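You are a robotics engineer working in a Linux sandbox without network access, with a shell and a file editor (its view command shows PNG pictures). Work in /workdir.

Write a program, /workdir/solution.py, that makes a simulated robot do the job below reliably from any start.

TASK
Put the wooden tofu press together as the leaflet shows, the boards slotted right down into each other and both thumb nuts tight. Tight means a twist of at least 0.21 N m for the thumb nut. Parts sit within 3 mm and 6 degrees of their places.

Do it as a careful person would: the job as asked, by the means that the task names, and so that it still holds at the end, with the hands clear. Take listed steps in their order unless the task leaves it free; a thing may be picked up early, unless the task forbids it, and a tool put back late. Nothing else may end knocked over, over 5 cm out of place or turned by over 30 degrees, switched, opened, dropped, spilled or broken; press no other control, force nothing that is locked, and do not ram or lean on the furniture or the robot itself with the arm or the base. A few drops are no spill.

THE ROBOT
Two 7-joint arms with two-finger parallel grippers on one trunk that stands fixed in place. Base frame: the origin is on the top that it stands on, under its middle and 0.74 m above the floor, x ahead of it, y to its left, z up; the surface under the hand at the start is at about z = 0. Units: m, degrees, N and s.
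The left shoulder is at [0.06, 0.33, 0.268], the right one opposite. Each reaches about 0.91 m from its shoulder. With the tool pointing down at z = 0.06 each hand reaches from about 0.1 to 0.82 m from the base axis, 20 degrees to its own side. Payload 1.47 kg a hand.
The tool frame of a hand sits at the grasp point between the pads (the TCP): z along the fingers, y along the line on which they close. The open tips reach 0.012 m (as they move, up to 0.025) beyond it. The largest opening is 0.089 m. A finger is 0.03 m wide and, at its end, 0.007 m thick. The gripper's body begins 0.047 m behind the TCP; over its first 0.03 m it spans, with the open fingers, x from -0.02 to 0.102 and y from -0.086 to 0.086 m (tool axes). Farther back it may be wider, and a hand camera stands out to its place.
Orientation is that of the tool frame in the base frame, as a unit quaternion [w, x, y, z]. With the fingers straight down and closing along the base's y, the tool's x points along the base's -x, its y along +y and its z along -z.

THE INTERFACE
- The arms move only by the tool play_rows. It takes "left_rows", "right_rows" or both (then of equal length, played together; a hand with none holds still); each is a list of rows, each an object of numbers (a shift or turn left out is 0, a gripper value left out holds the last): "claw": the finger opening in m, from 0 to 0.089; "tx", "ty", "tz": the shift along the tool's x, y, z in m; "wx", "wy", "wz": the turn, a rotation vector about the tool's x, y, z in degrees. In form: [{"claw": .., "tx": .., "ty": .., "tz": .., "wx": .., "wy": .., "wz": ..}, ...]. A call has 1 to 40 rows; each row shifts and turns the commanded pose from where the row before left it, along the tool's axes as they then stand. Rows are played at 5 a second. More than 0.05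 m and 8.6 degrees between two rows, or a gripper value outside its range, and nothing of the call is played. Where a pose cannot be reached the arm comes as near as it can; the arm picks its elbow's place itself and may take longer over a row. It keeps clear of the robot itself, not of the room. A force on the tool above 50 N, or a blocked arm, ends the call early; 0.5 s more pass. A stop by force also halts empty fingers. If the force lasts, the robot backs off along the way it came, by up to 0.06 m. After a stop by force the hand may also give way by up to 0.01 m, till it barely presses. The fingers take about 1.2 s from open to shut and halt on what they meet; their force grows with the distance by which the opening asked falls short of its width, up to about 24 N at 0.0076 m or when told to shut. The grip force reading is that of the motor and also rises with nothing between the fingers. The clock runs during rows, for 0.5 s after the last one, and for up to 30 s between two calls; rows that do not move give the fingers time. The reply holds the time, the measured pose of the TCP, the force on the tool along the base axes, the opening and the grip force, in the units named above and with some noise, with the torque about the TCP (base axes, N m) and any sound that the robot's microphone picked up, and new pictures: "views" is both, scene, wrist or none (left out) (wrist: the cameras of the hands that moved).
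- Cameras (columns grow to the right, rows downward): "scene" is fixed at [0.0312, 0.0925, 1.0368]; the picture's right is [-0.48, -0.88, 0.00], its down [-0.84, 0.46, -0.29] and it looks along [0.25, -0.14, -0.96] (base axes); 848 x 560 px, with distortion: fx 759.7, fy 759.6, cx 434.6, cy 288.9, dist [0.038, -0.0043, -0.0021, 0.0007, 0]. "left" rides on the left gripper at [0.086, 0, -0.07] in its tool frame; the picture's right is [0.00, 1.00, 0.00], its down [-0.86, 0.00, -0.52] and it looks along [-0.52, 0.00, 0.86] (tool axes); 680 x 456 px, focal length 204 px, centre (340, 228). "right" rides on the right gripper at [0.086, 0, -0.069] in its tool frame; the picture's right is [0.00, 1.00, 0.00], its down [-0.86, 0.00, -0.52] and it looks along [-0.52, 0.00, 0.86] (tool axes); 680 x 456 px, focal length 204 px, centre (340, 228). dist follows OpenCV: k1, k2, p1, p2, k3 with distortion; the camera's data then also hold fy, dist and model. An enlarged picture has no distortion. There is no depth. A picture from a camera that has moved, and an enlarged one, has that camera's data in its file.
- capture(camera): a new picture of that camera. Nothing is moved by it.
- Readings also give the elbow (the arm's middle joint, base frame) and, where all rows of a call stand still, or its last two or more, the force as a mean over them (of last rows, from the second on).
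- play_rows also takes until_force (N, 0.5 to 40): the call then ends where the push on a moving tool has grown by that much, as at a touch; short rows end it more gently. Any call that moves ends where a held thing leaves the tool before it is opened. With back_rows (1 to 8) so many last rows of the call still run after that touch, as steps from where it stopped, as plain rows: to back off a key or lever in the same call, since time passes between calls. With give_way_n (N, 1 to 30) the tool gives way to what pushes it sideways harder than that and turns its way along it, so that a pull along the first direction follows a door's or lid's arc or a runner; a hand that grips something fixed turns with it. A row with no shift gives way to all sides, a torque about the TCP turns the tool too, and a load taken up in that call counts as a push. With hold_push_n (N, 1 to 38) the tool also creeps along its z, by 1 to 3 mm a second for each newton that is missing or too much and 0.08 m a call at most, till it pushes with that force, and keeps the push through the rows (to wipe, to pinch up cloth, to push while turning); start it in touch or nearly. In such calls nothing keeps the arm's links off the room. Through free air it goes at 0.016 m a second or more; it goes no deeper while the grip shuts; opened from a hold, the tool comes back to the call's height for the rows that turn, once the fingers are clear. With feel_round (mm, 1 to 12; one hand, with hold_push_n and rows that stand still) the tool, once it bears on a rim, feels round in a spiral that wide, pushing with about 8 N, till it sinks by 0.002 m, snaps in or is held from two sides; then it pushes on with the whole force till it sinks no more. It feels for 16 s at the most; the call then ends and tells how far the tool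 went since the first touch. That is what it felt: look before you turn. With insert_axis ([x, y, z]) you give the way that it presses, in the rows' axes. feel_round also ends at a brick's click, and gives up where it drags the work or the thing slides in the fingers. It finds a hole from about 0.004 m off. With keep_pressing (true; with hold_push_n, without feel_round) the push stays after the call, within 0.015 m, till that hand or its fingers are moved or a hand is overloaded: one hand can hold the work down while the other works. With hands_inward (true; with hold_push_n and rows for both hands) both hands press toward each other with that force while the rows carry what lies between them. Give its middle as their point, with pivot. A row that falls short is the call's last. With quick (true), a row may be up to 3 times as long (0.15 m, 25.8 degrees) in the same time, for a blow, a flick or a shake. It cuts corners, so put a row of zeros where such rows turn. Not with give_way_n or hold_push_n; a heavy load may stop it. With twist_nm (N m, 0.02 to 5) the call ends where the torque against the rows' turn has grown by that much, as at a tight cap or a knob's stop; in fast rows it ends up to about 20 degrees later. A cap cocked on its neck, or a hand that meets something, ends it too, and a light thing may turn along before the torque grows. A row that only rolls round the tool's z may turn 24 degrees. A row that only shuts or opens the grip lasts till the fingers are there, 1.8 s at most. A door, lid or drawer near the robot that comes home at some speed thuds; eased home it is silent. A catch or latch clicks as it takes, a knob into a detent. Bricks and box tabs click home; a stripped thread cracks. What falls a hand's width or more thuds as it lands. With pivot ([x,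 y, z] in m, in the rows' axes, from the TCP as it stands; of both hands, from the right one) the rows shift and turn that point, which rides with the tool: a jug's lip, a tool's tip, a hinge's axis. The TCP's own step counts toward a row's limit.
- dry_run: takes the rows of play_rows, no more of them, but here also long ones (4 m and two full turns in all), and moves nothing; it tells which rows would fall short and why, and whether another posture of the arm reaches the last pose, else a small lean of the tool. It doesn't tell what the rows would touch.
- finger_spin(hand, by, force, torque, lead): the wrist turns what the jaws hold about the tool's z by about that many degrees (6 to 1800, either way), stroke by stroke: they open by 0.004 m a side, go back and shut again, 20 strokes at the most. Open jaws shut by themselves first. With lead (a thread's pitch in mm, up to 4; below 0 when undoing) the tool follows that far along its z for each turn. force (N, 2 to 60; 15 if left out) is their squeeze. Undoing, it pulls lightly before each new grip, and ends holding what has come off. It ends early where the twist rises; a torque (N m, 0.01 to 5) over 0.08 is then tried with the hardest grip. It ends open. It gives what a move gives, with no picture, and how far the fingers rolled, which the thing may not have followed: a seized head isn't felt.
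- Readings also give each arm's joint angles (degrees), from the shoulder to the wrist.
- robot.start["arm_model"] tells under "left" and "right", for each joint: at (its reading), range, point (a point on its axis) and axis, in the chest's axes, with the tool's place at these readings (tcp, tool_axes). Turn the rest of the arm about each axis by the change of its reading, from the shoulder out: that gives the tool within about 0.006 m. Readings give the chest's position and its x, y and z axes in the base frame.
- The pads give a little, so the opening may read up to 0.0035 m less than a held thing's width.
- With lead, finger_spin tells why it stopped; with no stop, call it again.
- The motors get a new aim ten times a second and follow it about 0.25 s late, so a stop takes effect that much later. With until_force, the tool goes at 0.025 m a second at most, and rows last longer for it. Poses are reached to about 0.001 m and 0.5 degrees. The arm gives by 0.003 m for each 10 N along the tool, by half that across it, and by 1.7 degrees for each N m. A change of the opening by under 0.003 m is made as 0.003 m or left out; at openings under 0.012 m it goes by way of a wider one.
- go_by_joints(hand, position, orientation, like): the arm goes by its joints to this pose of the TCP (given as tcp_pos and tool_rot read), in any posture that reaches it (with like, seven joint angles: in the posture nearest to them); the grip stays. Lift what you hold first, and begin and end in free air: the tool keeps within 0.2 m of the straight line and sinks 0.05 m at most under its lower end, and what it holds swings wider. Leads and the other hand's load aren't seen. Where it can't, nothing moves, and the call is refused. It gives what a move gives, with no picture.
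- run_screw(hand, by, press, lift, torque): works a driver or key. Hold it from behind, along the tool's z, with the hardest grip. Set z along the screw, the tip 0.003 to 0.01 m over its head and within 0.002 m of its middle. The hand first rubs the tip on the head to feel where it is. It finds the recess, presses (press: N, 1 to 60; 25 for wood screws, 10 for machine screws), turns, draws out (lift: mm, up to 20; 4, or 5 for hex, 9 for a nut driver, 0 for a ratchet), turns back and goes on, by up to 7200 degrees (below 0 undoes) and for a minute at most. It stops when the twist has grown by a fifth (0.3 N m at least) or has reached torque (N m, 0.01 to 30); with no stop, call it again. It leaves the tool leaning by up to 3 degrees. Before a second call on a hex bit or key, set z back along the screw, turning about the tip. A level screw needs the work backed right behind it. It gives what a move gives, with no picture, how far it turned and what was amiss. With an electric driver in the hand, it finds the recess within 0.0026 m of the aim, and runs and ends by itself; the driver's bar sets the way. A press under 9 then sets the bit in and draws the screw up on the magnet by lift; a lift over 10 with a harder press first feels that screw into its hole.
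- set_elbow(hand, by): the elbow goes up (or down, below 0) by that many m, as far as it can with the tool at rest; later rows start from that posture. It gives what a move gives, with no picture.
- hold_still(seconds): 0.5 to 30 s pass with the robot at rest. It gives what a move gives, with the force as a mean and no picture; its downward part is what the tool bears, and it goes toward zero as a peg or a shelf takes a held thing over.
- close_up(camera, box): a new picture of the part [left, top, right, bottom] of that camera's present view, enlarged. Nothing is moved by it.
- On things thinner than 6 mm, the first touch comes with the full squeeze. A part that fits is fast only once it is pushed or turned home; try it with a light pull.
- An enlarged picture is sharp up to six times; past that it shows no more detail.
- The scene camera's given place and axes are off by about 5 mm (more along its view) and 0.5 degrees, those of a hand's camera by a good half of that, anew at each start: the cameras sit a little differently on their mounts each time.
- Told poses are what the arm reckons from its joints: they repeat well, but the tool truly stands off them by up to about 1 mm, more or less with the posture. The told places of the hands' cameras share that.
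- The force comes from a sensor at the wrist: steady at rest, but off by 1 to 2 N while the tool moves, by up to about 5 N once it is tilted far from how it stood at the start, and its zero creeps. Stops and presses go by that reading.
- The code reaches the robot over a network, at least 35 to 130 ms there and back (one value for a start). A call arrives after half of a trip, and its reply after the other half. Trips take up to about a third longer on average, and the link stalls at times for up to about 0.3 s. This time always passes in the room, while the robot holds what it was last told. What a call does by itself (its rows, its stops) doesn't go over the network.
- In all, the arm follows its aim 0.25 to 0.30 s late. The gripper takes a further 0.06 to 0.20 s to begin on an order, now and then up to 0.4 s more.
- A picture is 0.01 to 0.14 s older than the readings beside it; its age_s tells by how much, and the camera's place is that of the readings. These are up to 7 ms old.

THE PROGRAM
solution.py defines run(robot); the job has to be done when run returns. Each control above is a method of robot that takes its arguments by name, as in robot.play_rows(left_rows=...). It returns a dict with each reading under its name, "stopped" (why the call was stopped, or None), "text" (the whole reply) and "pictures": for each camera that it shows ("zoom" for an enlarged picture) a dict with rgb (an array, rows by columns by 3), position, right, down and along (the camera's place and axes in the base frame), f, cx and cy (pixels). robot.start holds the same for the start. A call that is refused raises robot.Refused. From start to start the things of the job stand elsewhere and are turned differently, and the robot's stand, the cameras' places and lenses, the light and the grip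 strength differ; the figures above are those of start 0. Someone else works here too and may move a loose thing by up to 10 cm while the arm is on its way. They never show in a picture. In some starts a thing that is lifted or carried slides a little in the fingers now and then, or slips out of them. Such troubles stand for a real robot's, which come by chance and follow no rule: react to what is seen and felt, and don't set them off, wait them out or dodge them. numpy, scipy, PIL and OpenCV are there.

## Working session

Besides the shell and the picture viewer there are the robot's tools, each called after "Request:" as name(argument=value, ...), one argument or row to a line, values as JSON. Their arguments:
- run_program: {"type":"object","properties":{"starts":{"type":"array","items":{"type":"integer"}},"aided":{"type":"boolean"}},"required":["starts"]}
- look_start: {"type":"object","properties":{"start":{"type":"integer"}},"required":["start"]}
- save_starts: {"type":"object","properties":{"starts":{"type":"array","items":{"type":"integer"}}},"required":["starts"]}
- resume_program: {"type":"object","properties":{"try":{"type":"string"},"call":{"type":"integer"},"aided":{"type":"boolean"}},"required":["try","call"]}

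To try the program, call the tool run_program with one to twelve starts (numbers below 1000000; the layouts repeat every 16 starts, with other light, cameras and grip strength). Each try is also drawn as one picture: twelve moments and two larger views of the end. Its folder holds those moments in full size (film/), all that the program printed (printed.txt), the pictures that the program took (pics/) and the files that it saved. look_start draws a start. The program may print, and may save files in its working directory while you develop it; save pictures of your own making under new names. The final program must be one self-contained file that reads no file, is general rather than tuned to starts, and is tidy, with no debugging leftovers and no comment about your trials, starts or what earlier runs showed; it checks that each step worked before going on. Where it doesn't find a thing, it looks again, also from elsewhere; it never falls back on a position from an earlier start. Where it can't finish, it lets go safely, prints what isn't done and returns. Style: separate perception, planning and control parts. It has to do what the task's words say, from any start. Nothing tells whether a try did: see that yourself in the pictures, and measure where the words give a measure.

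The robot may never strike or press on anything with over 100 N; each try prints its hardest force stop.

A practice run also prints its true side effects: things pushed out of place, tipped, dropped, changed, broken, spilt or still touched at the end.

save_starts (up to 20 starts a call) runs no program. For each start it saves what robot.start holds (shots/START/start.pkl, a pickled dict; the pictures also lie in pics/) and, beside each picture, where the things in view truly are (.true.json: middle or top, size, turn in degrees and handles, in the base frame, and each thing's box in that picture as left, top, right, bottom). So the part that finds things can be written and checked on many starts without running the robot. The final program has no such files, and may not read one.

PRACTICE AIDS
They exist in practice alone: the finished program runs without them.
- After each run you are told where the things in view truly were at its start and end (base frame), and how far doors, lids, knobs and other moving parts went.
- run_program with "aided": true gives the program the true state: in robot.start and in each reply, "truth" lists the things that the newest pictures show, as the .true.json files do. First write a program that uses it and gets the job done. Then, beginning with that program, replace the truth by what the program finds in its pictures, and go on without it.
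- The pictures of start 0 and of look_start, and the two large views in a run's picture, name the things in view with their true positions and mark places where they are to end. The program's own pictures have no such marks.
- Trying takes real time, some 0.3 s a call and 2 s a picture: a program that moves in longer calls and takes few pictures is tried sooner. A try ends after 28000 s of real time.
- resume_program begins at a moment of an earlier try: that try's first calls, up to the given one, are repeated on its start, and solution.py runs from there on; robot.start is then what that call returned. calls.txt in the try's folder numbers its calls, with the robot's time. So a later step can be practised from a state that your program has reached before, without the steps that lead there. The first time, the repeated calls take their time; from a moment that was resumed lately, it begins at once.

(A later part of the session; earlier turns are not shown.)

```bash
cd /workdir; ls src dev; wc -l src/*.py; cat src/00_head.py src/10_geometry.py src/20_shape.py
```

```text
dev:
L.py
S.py
W.py
build.py
c1.py
cal.pkl
collect6.py
k0.py
lib0.py
n.txt
plan_test.py
rect.py
t.py
t2.py
t3.py
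x1.py
x2.py
x3.py

src:
00_head.py
10_geometry.py
20_shape.py
22_kit.py
24_gripper.py
30_view.py
32_fit.py
34_find.py
38_world.py
40_arm.py
42_room.py
44_plan.py
50_hand.py
   19 src/00_head.py
   92 src/10_geometry.py
  156 src/20_shape.py
  180 src/22_kit.py
  103 src/24_gripper.py
   67 src/30_view.py
  112 src/32_fit.py
  131 src/34_find.py
  134 src/38_world.py
   87 src/40_arm.py
   46 src/42_room.py
  241 src/44_plan.py
  115 src/50_hand.py
 1483 total
"""Put the wooden tofu press together as its leaflet shows.

The file has five parts: geometry, the shapes of the kit and of the robot,
perception, planning, and control; the job that uses them comes last.
Lengths are in metres and angles in radians unless a name says otherwise.
"""
import functools
import itertools
from dataclasses import dataclass, field, replace

import cv2
import numpy as np
from scipy import ndimage
from scipy.sparse.csgraph import dijkstra
from scipy.spatial import ConvexHull
from scipy.spatial.transform import Rotation

MM = 0.001
DEG = np.pi / 180
# =============================================================================
# Geometry: a pose is a 4 x 4 matrix
# =============================================================================


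def pose(xyz=(0, 0, 0), turn=(0, 0, 0)):
    """The pose with that origin and that rotation vector or rotation matrix."""
    turn = np.asarray(turn, float)
    result = np.eye(4)
    result[:3, :3] = turn if turn.ndim == 2 else cv2.Rodrigues(turn)[0]
    result[:3, 3] = xyz
    return result


def squared_up(matrix):
    """The rotation matrix nearest to a rounded one."""
    return Rotation.from_matrix(matrix).as_matrix()


def flat(x, y, yaw, z=0.0):
    """An upright pose, turned by yaw about the vertical."""
    return pose((x, y, z), (0, 0, yaw))


def inverse(frame):
    back = frame[:3, :3].T
    return pose(-back @ frame[:3, 3], back)


def apply(frame, points):
    return np.asarray(points) @ frame[:3, :3].T + frame[:3, 3]


def shifted(frame, by):
    return pose(by) @ frame


def raised(frame, by):
    return shifted(frame, (0, 0, by))


def yaw_of(frame):
    return np.arctan2(frame[1, 0], frame[0, 0])


def tilt_of(frame):
    return np.arccos(np.clip(frame[2, 2], -1, 1))


def turn_of(frame):
    return Rotation.from_matrix(frame[:3, :3]).as_rotvec()


def offset(start, end):
    """Shift and rotation vector from one pose to another, in the first one's axes."""
    step = inverse(start) @ end
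    return np.r_[step[:3, 3], turn_of(step)]


def between(start, end, share):
    """The pose that lies that share of the way from one pose to another."""
    step = share * offset(start, end)
    return start @ pose(step[:3], step[3:])


def distance(a, b):
    return np.linalg.norm(a[:3, 3] - b[:3, 3])


def unit(vectors):
    vectors = np.asarray(vectors, float)
    return vectors / np.maximum(np.linalg.norm(vectors, axis=-1, keepdims=True), 1e-12)


def wrapped(angle, period=2 * np.pi):
    return (angle + period / 2) % period - period / 2


def circle(count, phase=0.0):
    """Unit vectors spread evenly round the z axis."""
    angles = phase + np.arange(count) * 2 * np.pi / count
    return np.c_[np.cos(angles), np.sin(angles), np.zeros(count)]


X_AXIS, Y_AXIS, Z_AXIS = np.eye(3)
SPHERE = unit([way for way in itertools.product((-1, 0, 1), repeat=3) if any(way)])
DOWN = pose(turn=np.diag([-1.0, 1.0, -1.0]))    # a tool that points straight down


def ways_round(place, count):
    """The poses that look the same for a thing with that many ways round."""
    return [place @ flat(0, 0, k * 2 * np.pi / count) for k in range(count)]
# =============================================================================
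# Shapes of the kit and of the robot
# =============================================================================


class Shape:
    """A rigid thing as convex solids, which hide and collide, and as edges, which are seen.

    An edge is kept as samples: a point on the axis of its rounding, its direction, the normals
    of the two faces that meet there, the rounding's radius, and a flag for a drum's flank.
    """

    FACETS = 12

    def __init__(self, spacing=2.5 * MM):
        self.spacing = spacing
        self.planes = np.zeros((0, self.FACETS + 2, 4))
        self.corners = []
        self.samples = np.zeros((0, 14))

    @classmethod
    def joined(cls, things):
        """One shape out of (shape, pose) pairs."""
        whole = cls()
        for shape, place in things:
            for planes, corners in zip(shape.planes, shape.corners):
                whole.solid(planes[:, :3] @ place[:3, :3].T, apply(place, corners))
            directions = [shape.samples[:, i:i + 3] @ place[:3, :3].T for i in (3, 6, 9)]
            samples = np.hstack([apply(place, shape.samples[:, :3]), *directions, shape.samples[:, 12:]])
            whole.samples = np.r_[whole.samples, samples]
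        return whole

    def solid(self, normals, corners):
        normals, corners = np.asarray(normals, float), np.asarray(corners, float)
        planes = np.c_[normals, (corners @ normals.T).max(0)]
        self.planes = np.r_[self.planes, np.resize(planes, (1, self.FACETS + 2, 4))]
        self.corners.append(corners)

    def block(self, low, high, frame=np.eye(4)):
        corners = apply(frame, list(itertools.product(*zip(low, high))))
        self.solid(np.r_[frame[:3, :3].T, -frame[:3, :3].T], corners)

    def drum(self, x, y, radius, low, high):
        sides = circle(self.FACETS)
        rim = radius * circle(self.FACETS, np.pi / self.FACETS)
        self.solid(np.r_[sides, [Z_AXIS, -Z_AXIS]], np.r_[rim + (x, y, low), rim + (x, y, high)])

    def wedge(self, outline, low, high):
        """The convex hull of an outline in y and z, drawn out along x."""
        hull = np.asarray(outline, float)[ConvexHull(outline).vertices]
        sides = unit(np.roll(hull, -1, 0) - hull)
        normals = np.c_[np.zeros(len(hull)), sides[:, 1], -sides[:, 0]]
        self.solid(np.r_[normals, [X_AXIS, -X_AXIS]], [(x, *corner) for x in (low, high) for corner in hull])

    def _add(self, points, tangents, first, second, rounding=0.0, flank=0.0):
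        columns = [np.broadcast_to(part, points.shape) for part in (points, tangents, first, second)]
        extra = np.tile((rounding, flank), (len(points), 1))
        self.samples = np.r_[self.samples, np.hstack(columns + [extra])]

    def _along(self, start, end):
        start, end = np.asarray(start, float), np.asarray(end, float)
        count = max(2, round(np.linalg.norm(end - start) / self.spacing))
        return start + np.outer(np.arange(1, count + 1) / (count + 1), end - start), unit(end - start)

    def edge(self, start, end, first, second, rounding=0.0):
        points, tangent = self._along(start, end)
        self._add(points - rounding * np.add(first, second), tangent, first, second, rounding)

    def flanks(self, x, y, radius, low, high):
        """The two outlines of an upright drum."""
        points, tangent = self._along((x, y, low), (x, y, high))
        for side in (-1, 1):
            self._add(points, tangent, X_AXIS, X_AXIS, radius, side)

    def ring(self, x, y, z, radius, count, facing=Z_AXIS):
        spokes = circle(count)
        self._add(radius * spokes + (x, y, z), np.cross(Z_AXIS, spokes), facing, facing)

    def turned_edges(self, x, y, profile, lobes=0, lobe_depth=0.0):
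        """The rims and flanks of a turned thing; its profile of (radius, z) runs anticlockwise."""
        profile = np.asarray(profile, float)
        faces = unit(np.diff(profile, axis=0))[:, ::-1] * (1, -1)
        for (radius, z), below, above in zip(profile[1:], faces, faces[1:]):
            spokes = circle(max(12, round(2 * np.pi * radius / self.spacing)))
            wave = lobes * np.arctan2(spokes[:, 1:2], spokes[:, :1])
            scale = 1 - lobe_depth / 2 * (1 + np.cos(wave))
            outward = unit(scale * spokes - lobes * lobe_depth / 2 * np.sin(wave) * np.cross(Z_AXIS, spokes))
            self._add(radius * scale * spokes + (x, y, z), np.cross(Z_AXIS, outward),
                      *(face[0] * outward + face[1] * Z_AXIS for face in (below, above)))
        for start, end in zip(profile, profile[1:]):
            if start[0] == end[0] and start[1] < end[1] and not lobes:
                self.flanks(x, y, start[0], start[1], end[1])

    def marking(self, outline, z):
        """The outline of a recess in a top face."""
        for start, end in zip(outline, np.roll(outline, -1, 0)):
            self.edge((*start, z), (*end, z), Z_AXIS, Z_AXIS)

    def prism_edges(self, outline, low, high, axes=(0, 1, 2), rounding=0.0, ends=(-1, 1), walls=True):
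        """The edges of an outline (anticlockwise, along axes[:2]) drawn out along axes[2]."""
        basis = np.eye(3)[list(axes)]
        corners = np.asarray(outline, float) @ basis[:2]
        sides = unit(np.roll(outline, -1, 0) - np.asarray(outline))
        normals = sides[:, ::-1] * (1, -1) @ basis[:2]
        for i, corner in enumerate(corners):
            following = corners[(i + 1) % len(corners)]
            for end in ends:
                level = basis[2] * (high if end > 0 else low)
                self.edge(corner + level, following + level, normals[i], end * basis[2], rounding)
            if walls:
                convex = sides[i - 1, 0] * sides[i, 1] > sides[i - 1, 1] * sides[i, 0]
                self.edge(corner + basis[2] * low, corner + basis[2] * high, normals[i - 1], normals[i],
                          rounding if convex else 0.0)

    def edges_from(self, eye):
        """Points and directions of the edges that face an eye, given in the shape's frame."""
        axis, tangent, first, second = (self.samples[:, i:i + 3] for i in (0, 3, 6, 9))
        rounding, flank = self.samples[:, 12:13], self.samples[:, 13:]
        sight = unit(eye - axis)
        shown = np.c_[(first * sight).sum(1), (second * sight).sum(1)] > 0.02
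        crease = unit(first + second)
        across = unit(np.cross(tangent, sight))
        across *= np.where(flank != 0, flank, np.sign((across * crease).sum(1, keepdims=True)))
        outward = np.where(shown.all(1, keepdims=True) & (flank == 0), crease, across)
        keep = shown.any(1) | (flank[:, 0] != 0)
        return (axis + rounding * outward)[keep], tangent[keep]

    def hides(self, eye, points, grow):
        """Which points lie behind the solids, grown by that much, as seen from the eye."""
        if not len(self.planes):
            return np.zeros(len(points), bool)
        normals, reach = self.planes[..., :3], self.planes[..., 3] + grow
        rate = np.einsum("kpi,ni->nkp", normals, points - eye)
        rate = np.where(np.abs(rate) < 1e-12, 1e-12, rate)
        meets = (reach - normals @ eye) / rate
        enters = np.where(rate < 0, meets, 0.0).max(2)
        leaves = np.where(rate > 0, meets, 1.0).min(2)
        return (enters < leaves).any(1)

    @functools.cache
    def skin(self, spacing):
        """Points all over the surface of the solids, about that far apart."""
        points = []
        for corners in self.corners:
            for triangle in corners[ConvexHull(corners).simplices]:
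                count = int(np.ptp(triangle, axis=0).max() / spacing * 1.5) + 1
                shares = np.mgrid[:count + 1, :count + 1].reshape(2, -1).T / count
                shares = shares[shares.sum(1) < 1 + 1e-9]
                points.append(triangle[0] + shares @ (triangle[1:] - triangle[0]))
        points = np.vstack(points)
        points = points[np.unique(np.rint(points / spacing), axis=0, return_index=True)[1]]
        return np.vstack([points, *self.corners])


def rectangle(length, width, x=0.0, y=0.0):
    return np.array([(-1, -1), (1, -1), (1, 1), (-1, 1)]) * (length / 2, width / 2) + (x, y)
```

```bash
cd /workdir; cat src/22_kit.py src/24_gripper.py src/30_view.py
```

```text
BASE_TOP = 22 * MM
POST_X = 88 * MM
POST_SHOULDER = 94.5 * MM
POST_TOP = 134.5 * MM
GROOVE_Y = 34 * MM       # where the long boards stand, and so where the short ones are slotted
CROSSING_X = 54 * MM     # where the short boards stand, and so where the long ones are slotted
BOARD_THICKNESS = 8 * MM
RACK_FLOOR = 10 * MM
RACK_Y = 21 * MM


def slab_shape(length, width, height, rounding):
    shape = Shape()
    shape.block((-length / 2, -width / 2, 0), (length / 2, width / 2, height))
    shape.prism_edges(rectangle(length, width), 0, height, rounding=rounding)
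    return shape


def base_shape():
    shape = slab_shape(220 * MM, 116 * MM, BASE_TOP, 0.2 * MM)
    for side in (-1, 1):
        shape.marking(rectangle(145.4 * MM, 9.3 * MM, y=side * GROOVE_Y), BASE_TOP)
        shape.drum(side * 30 * MM, 0, 4 * MM, BASE_TOP, 30 * MM)
        shape.ring(side * 30 * MM, 0, 30.7 * MM, 3 * MM, 12)
        x = side * POST_X
        shape.drum(x, 0, 7.4 * MM, BASE_TOP, POST_SHOULDER)
        shape.drum(x, 0, 4 * MM, POST_SHOULDER, POST_TOP - 0.5 * MM)
        shape.turned_edges(x, 0, [(7.4 * MM, BASE_TOP), (7.4 * MM, POST_SHOULDER), (4 * MM, POST_SHOULDER)])
        shape.turned_edges(x, 0, [(3.95 * MM, POST_SHOULDER), (3.95 * MM, POST_TOP - MM), (3 * MM, POST_TOP),
                                  (0, POST_TOP)])
    return shape


def plate_shape():
    shape = slab_shape(97 * MM, 57 * MM, 12 * MM, 0.5 * MM)
    for side in (-1, 1):
        shape.ring(side * 30 * MM, 0, 12 * MM, 4.6 * MM, 16)
    return shape


def board_shape(length, height, slot_x, slots_up):
    end, inner, outer = length / 2, slot_x - 4.4 * MM, slot_x + 4.4 * MM
    floor, half, flare = height - 25.3 * MM, BOARD_THICKNESS / 2, 2 * MM
    right = [(end, 0), (end, height), (outer + flare, height), (outer, height - flare), (outer, floor),
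             (inner, floor), (inner, height - flare), (inner - flare, height)]
    outline = np.array(right + [(-x, z) for x, z in reversed(right)])
    shape = Shape()
    shape.prism_edges(outline if slots_up else (outline * (1, -1) + (0, height))[::-1], -half, half,
                      axes=(0, 2, 1), rounding=0.2 * MM)
    low, high = (0, floor) if slots_up else (height - floor, height)
    shape.block((-end, -half, low), (end, half, high))
    for start, stop in ((-end, -outer - MM), (MM - inner, inner - MM), (outer + MM, end)):
        shape.block((start, -half, 0), (stop, half, height))
    return shape


def rack_shape(board_length):
    shape = slab_shape(board_length + 22 * MM, 80 * MM, RACK_FLOOR, 1.5 * MM)
    corner = np.array([board_length / 2 + 5 * MM, 9 * MM, 5 * MM])
    for side in (-1, 1):
        shape.block(-corner, corner, pose((0, side * RACK_Y, RACK_FLOOR + 5 * MM)))
    return shape


def plunger_shape():
    shape = slab_shape(98 * MM, 57.7 * MM, 9.4 * MM, 0.5 * MM)
    shape.block((-30 * MM, -11 * MM, 9.4 * MM), (30 * MM, 11 * MM, 57.2 * MM))
    shape.prism_edges(rectangle(59.8 * MM, 22 * MM), 9.4 * MM, 57.2 * MM, rounding=0.7 * MM, ends=(1,))
    return shape


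def bar_shape():
    shape = slab_shape(208 * MM, 28 * MM, 14 * MM, 0.7 * MM)
    for side in (-1, 1):
        shape.ring(side * POST_X, 0, 14 * MM, 4.6 * MM, 16)
    return shape


def collar_shape(radius, bore, height, lobes=0, lobe_depth=0.0):
    """A chamfered drum with a hole: a buffer or, with lobes, a thumb nut."""
    shape = Shape(1.2 * MM)
    shape.drum(0, 0, radius * (1 - lobe_depth), 0, height - MM)
    shape.turned_edges(0, 0, [(bore, 0), (radius - MM, 0), (radius, MM), (radius, height - MM),
                              (radius - MM, height), (bore + MM, height), (bore, height - MM), (bore, 0)],
                       lobes, lobe_depth)
    return shape


def leaflet_shape():
    """A card that leans back on a stand; its face looks along -y."""
    shape = Shape(8 * MM)
    half, foot, top, height = 0.211, -0.097, 0.055, 0.267
    shape.wedge([(foot, 0), (-foot, 0), (-foot, height), (top, height)], -half, half)
    card = np.array([(-half, foot, 0), (half, foot, 0), (half, top, height), (-half, top, height)])
    facing = unit((0, -height, top - foot))
    for start, end in zip(card, np.roll(card, -1, 0)):
        shape.edge(start, end, facing, facing)
    return shape


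@dataclass(frozen=True, eq=False)
class Kind:
    """A sort of thing. Its frame is at the middle of its foot; the fingers close along its y."""
    name: str
    shape: Shape
    colour: str
    turns: int = 2             # how many ways round it is the same
    width: float = 0.0         # across the grip
    tip_level: float = 0.0     # how high above its foot the finger tips end
    span: tuple = (0, 0)       # from and to how far off its middle it may be gripped
    lean: float = 0.0          # how far the hand may lean along it
    soft: bool = False

    @property
    def corners(self):
        return np.vstack(self.shape.corners)

    @property
    def round(self):
        return self.turns > 2

    @property
    def footprint(self):
        """Length, width and the y of the middle of what it is first known by: its slab, or a card's foot."""
        length, width, _ = np.ptp(self.shape.corners[0], axis=0)
        return (length, 0.012, 0.006 - width / 2) if self.turns == 1 else (length, width, 0.0)

    @property
    def slab(self):
        return 0.0 if self.turns == 1 else self.shape.corners[0][:, 2].max()

    def carrying(self, things):
        """This thing with others on it, given as (kind, pose) pairs in its frame."""
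        shapes = [(self.shape, np.eye(4))] + [(kind.shape, place) for kind, place in things]
        return replace(self, shape=Shape.joined(shapes))


BASE = Kind("base", base_shape(), "dark")
PLATE = Kind("drain plate", plate_shape(), "white", 2, 57 * MM, 2.5 * MM, (0, 30 * MM), 30 * DEG)
LONG_BOARD = Kind("long board", board_shape(144 * MM, 60 * MM, CROSSING_X, True), "pale", 2, BOARD_THICKNESS,
                  35 * MM, (0, 25 * MM), 30 * DEG)
SHORT_BOARD = Kind("short board", board_shape(104 * MM, 50 * MM, GROOVE_Y, False), "orange", 2, BOARD_THICKNESS,
                   25 * MM, (0, 40 * MM), 30 * DEG)
PLUNGER = Kind("plunger", plunger_shape(), "pale", 2, 22 * MM, 41 * MM, (0, 10 * MM), 30 * DEG)
BAR = Kind("press bar", bar_shape(), "dark", 2, 28 * MM, 2.5 * MM, (0, 30 * MM), 30 * DEG)
BUFFER = Kind("buffer", collar_shape(11 * MM, 4.6 * MM, 16 * MM), "green", 8, 22 * MM, 3 * MM, (0, 0), 40 * DEG, True)
NUT = Kind("thumb nut", collar_shape(16 * MM, 4.35 * MM, 18 * MM, 8, 0.065), "black", 8, 31 * MM, 3 * MM, (0, 0),
           40 * DEG)
LEAFLET = Kind("leaflet", leaflet_shape(), "white", 1)
RACKS = {LONG_BOARD: Kind("long rack", rack_shape(144 * MM), "orange"),
         SHORT_BOARD: Kind("short rack", rack_shape(104 * MM), "orange")}
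RACK_SLOTS = [pose((0, side * RACK_Y, RACK_FLOOR)) for side in (-1, 1)]


@dataclass(frozen=True, eq=False)
class Step:
    """Setting a part down: on its seat in the base's frame or, out of the leaflet's steps, on the table."""
    kind: Kind
    seat: np.ndarray
    gates: tuple = (0.0,)      # the heights above the seat at which it enters something, the highest first
    push: float = 5.0          # newtons
    hold: Kind = None          # the part with a narrower choice of grasps, where the seat asks for that
    screwed: bool = False


def both_sides(kind, x, y, z, yaw, *rest, **named):
    return [Step(kind, flat(side * x, side * y, yaw, z), *rest, **named) for side in (-1, 1)]


STEPS = [
    Step(PLATE, flat(0, 0, 0, BASE_TOP), (9 * MM,), 10.0),
    *both_sides(LONG_BOARD, 0, GROOVE_Y, 12 * MM, 0, (22 * MM, 10 * MM), 10.0),
    # Between a post and the long boards there is no room for a finger, so a short board is held by its end.
    *both_sides(SHORT_BOARD, CROSSING_X, 0, BASE_TOP, 90 * DEG, (50 * MM, 25 * MM), 4.0,
                replace(SHORT_BOARD, tip_level=22 * MM, span=(55.5 * MM, 55.5 * MM), lean=0.0)),
    Step(PLUNGER, flat(0, 0, 0, 34 * MM), (38 * MM,), 8.0),
    Step(BAR, flat(0, 0, 0, POST_SHOULDER), (POST_TOP - POST_SHOULDER,), 10.0),
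    *both_sides(BUFFER, POST_X, 0, POST_SHOULDER + 14 * MM, 0, (26 * MM,), 6.0),
    *both_sides(NUT, POST_X, 0, POST_SHOULDER + 30 * MM, 0, (10 * MM,), 4.0, replace(NUT, lean=0.0), screwed=True),
]
FULL_OPENING = 0.089
FINGER_HALF_WIDTH = 0.015


def tip_reach(opening):
    """How far the finger tips reach beyond the tool's origin; they swing on 55 mm links."""
    return np.sqrt(0.055 ** 2 - (opening / 2 - 0.009) ** 2) - 0.030


@functools.cache
def gripper_shape(opening, with_camera=False):
    """The gripper in the tool's frame."""
    shape = Shape()
    shape.wedge([(k * y, z) for k in (-1, 1) for y, z in ((0.045, -0.047), (0.056, -0.07), (0.056, -0.15))],
                -0.022, 0.025)
    shape.wedge([(k * y, z) for k in (-1, 1) for y, z in ((0.02, -0.066), (0.04, -0.09), (0.04, -0.16))],
                -0.038, 0.038)
    shape.block((-0.057, -0.016, -0.125), (-0.03, 0.016, -0.081))
    shape.block((-0.013, -0.066, -0.178), (0.013, 0.066, -0.15))
    if with_camera:
        mount = pose((0.086, 0, -0.0695), (0, -31 * DEG, 0))
        shape.block((-0.013, -0.013, -0.028), (0.013, 0.013, -0.001), mount)
        shape.block((-0.09, -0.006, -0.028), (-0.013, 0.006, -0.012), mount)
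    pad, tip = opening / 2, tip_reach(opening)
    pivot, joint = np.array([0.035, -0.091]), np.array([pad + 0.026, tip - 0.061])
    along = unit(joint - pivot)
    out = along[::-1] * (1, -1)
    finger = np.array([(pad, tip), (pad + 0.0075, tip), (pad + 0.013, tip - 0.008), (pad, tip - 0.04),
                       (pad + 0.02, tip - 0.043)])
    links = np.array([(pad + 0.012, tip - 0.012), (pad + 0.002, tip - 0.04), (0.012, -0.07), pivot,
                      joint + 0.008 * along, pivot + 0.054 * along + 0.023 * out, pivot + 0.03 * out])
    for side in (-1, 1):
        shape.wedge(finger * (side, 1), -FINGER_HALF_WIDTH, FINGER_HALF_WIDTH)
        shape.wedge(links * (side, 1), -0.0125, 0.0125)
    return shape


def open_fingers_shape():
    """The edges of the open fingers that stand out in the hand's own camera."""
    shape, facing = Shape(0.7 * MM), (0.7, 0, -0.7)
    lines = np.array([((-11, 44.45, 10.59), (11, 44.45, 10.59)), ((-14.51, 44.45, 7), (-14.51, 44.45, -22)),
                      ((15, 52.08, 8), (15, 52.08, -6)), ((12, 55.27, -4), (12, 55.27, -20)),
                      ((15, 46.8, 10.52), (15, 50.8, 10.52))]) * MM
    for side in (-1, 1):
        for start, end in lines * (1, side, 1):
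            shape.edge(start, end, facing, facing)
    return shape


def link_balls():
    """Balls (x, y, z, radius) round the right arm in its zero posture, from its shoulder, and their links."""
    tubes = [
        (0, (0, 0, -290, 66), (0, 0, -290, 66)),
        (0, (0, 0, -230, 50), (0, 0, -120, 50)),
        (1, (0, 0, -90, 50), (0, 0, 0, 54)),
        (2, (0, 40, 0, 52), (0, 72, 0, 54)),
        (2, (0, 72, 30, 50), (0, 72, 105, 54)),
        (2, (0, 35, 105, 52), (0, 0, 105, 54)),
        (3, (0, 0, 140, 48), (0, 10, 230, 48)),
        (3, (25, 30, 270, 52), (52, 30, 293, 52)),
        (4, (52, 0, 293, 50), (52, -55, 293, 52)),
        (4, (25, -70, 335, 40), (-25, -60, 390, 48)),
        (4, (-25, -25, 385, 46), (-25, 0, 385, 48)),
        (5, (-25, 0, 420, 43), (-25, 0, 490, 43)),
        (5, (-25, -15, 520, 42), (-25, -62, 580, 38)),
        (5, (-25, -64, 610, 38), (-25, -62, 638, 39)),
        (6, (-25, -30, 635, 42), (-25, 8, 635, 42)),
        (6, (-52, 0, 655, 43), (-101, 0, 635, 43)),
        (6, (-101, 0, 660, 42), (-101, 0, 720, 42)),
    ]
    balls, links = [], []
    for link, start, end in tubes:
        count = int(np.ceil(np.linalg.norm(np.subtract(end, start)) / 30)) + 1
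        balls += list(np.linspace(start, end, count) * MM)
        links += [link] * count
    return np.array(balls), np.array(links)


LINK_BALLS, BALL_LINKS = link_balls()
HAND_BALLS = np.array([(0, 0, -110, 75), (0, -40, -40, 60), (0, 40, -40, 60), (80, 0, -90, 45)]) * MM


def mast_shape():
    """The robot's camera mast, which stands at the origin and leans back."""
    shape = Shape()
    shape.drum(0, 0, 0.053, 0, 0.06)
    shape.drum(0, 0, 0.042, 0.06, 0.09)
    shape.block((-0.11, -0.028, 0.09), (0.075, 0.028, 0.115))
    shape.block((-0.022, -0.02, 0), (0.022, 0.02, 1.0), pose((0, 0, 0.1), (0, -15 * DEG, 0)))
    return shape


def walls_shape(left, right):
    """The space round the work place in which walls may stand."""
    shape = Shape()
    shape.block((-1, left, -1), (1.5, left + 1, 2))
    shape.block((-1, right - 1, -1), (1.5, right, 2))
    shape.block((0.66, -2, -1), (1.5, 2, 2))
    shape.block((-1.5, -2, -1), (-0.35, 2, 2))
    return shape


MAST = mast_shape()
# =============================================================================
# Perception
# =============================================================================


def told_frame(picture):
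    axes = np.array([picture["right"], picture["down"], picture["along"]]).T
    return pose(picture["position"], squared_up(axes))


class View:
    """A picture and the place of its camera (x right, y down, z along the view)."""

    def __init__(self, picture, frame):
        self.frame = frame
        self.focal = float(picture["f"])
        self.centre = np.array([picture["cx"], picture["cy"]]) - 0.5
        self.rgb = cv2.GaussianBlur(np.asarray(picture["rgb"], np.float32), (0, 0), 0.7)
        self.size = np.array(self.rgb.shape[1::-1])
        self.covered = np.zeros(self.rgb.shape[:2], np.uint8)

    @property
    def eye(self):
        return self.frame[:3, 3]

    def project(self, points):
        local = apply(inverse(self.frame), points)
        return self.centre + self.focal * local[..., :2] / np.maximum(local[..., 2:], 1e-6)

    def on_level(self, pixels, height=0.0):
        """Where the lines of sight through these pixels meet a level plane."""
        rays = (np.asarray(pixels, float) - self.centre) / self.focal @ self.frame[:3, :2].T + self.frame[:3, 2]
        return self.eye + rays * (height - self.eye[2]) / np.minimum(rays[..., 2:], -1e-6)

    def cover_hull(self, points):
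        points = points[apply(inverse(self.frame), points)[:, 2] > 5 * MM]
        if len(points) > 2:
            pixels = np.clip(np.rint(self.project(points)), -20000, 20000).astype(np.int32)
            cv2.fillConvexPoly(self.covered, cv2.convexHull(pixels), 1)

    def cover(self, things=(), balls=(), grow=2 * MM):
        """Leave out the pixels that these (shape, pose) pairs and balls take up, grown by that much."""
        for shape, place in things:
            for corners in shape.corners:
                self.cover_hull((apply(place, corners)[:, None] + grow * SPHERE).reshape(-1, 3))
        for *centre, radius in balls:
            self.cover_hull(centre + (radius + grow) * SPHERE)
        return self

    def shows(self, pixels, border=3):
        inside = ((pixels >= border) & (pixels <= self.size - 1 - border)).all(-1)
        columns, rows = np.moveaxis(np.rint(np.where(inside[..., None], pixels, 0)).astype(int), -1, 0)
        return inside & (self.covered[rows, columns] == 0)

    @staticmethod
    def sample(image, pixels):
        pixels = np.asarray(pixels, np.float32)
        return cv2.remap(image, pixels[..., 0], pixels[..., 1], cv2.INTER_LINEAR, borderMode=cv2.BORDER_REPLICATE)

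    def contrast_across(self, pixels, normals, reach):
        """Colour steps, relative to the brightness, at whole pixels along each normal."""
        steps = np.arange(-reach - 1, reach + 2)
        lines = pixels[:, None] + steps[:, None] * normals[:, None]
        aside = normals[:, None, ::-1] * (1, -1)
        colours = sum(self.sample(self.rgb, lines + k * aside) for k in (-1.5, 0, 1.5)) / 3
        rise = np.linalg.norm(colours[:, 2:] - colours[:, :-2], axis=2)
        return rise, rise / (colours[:, 1:-1].mean(2) + 40)
```

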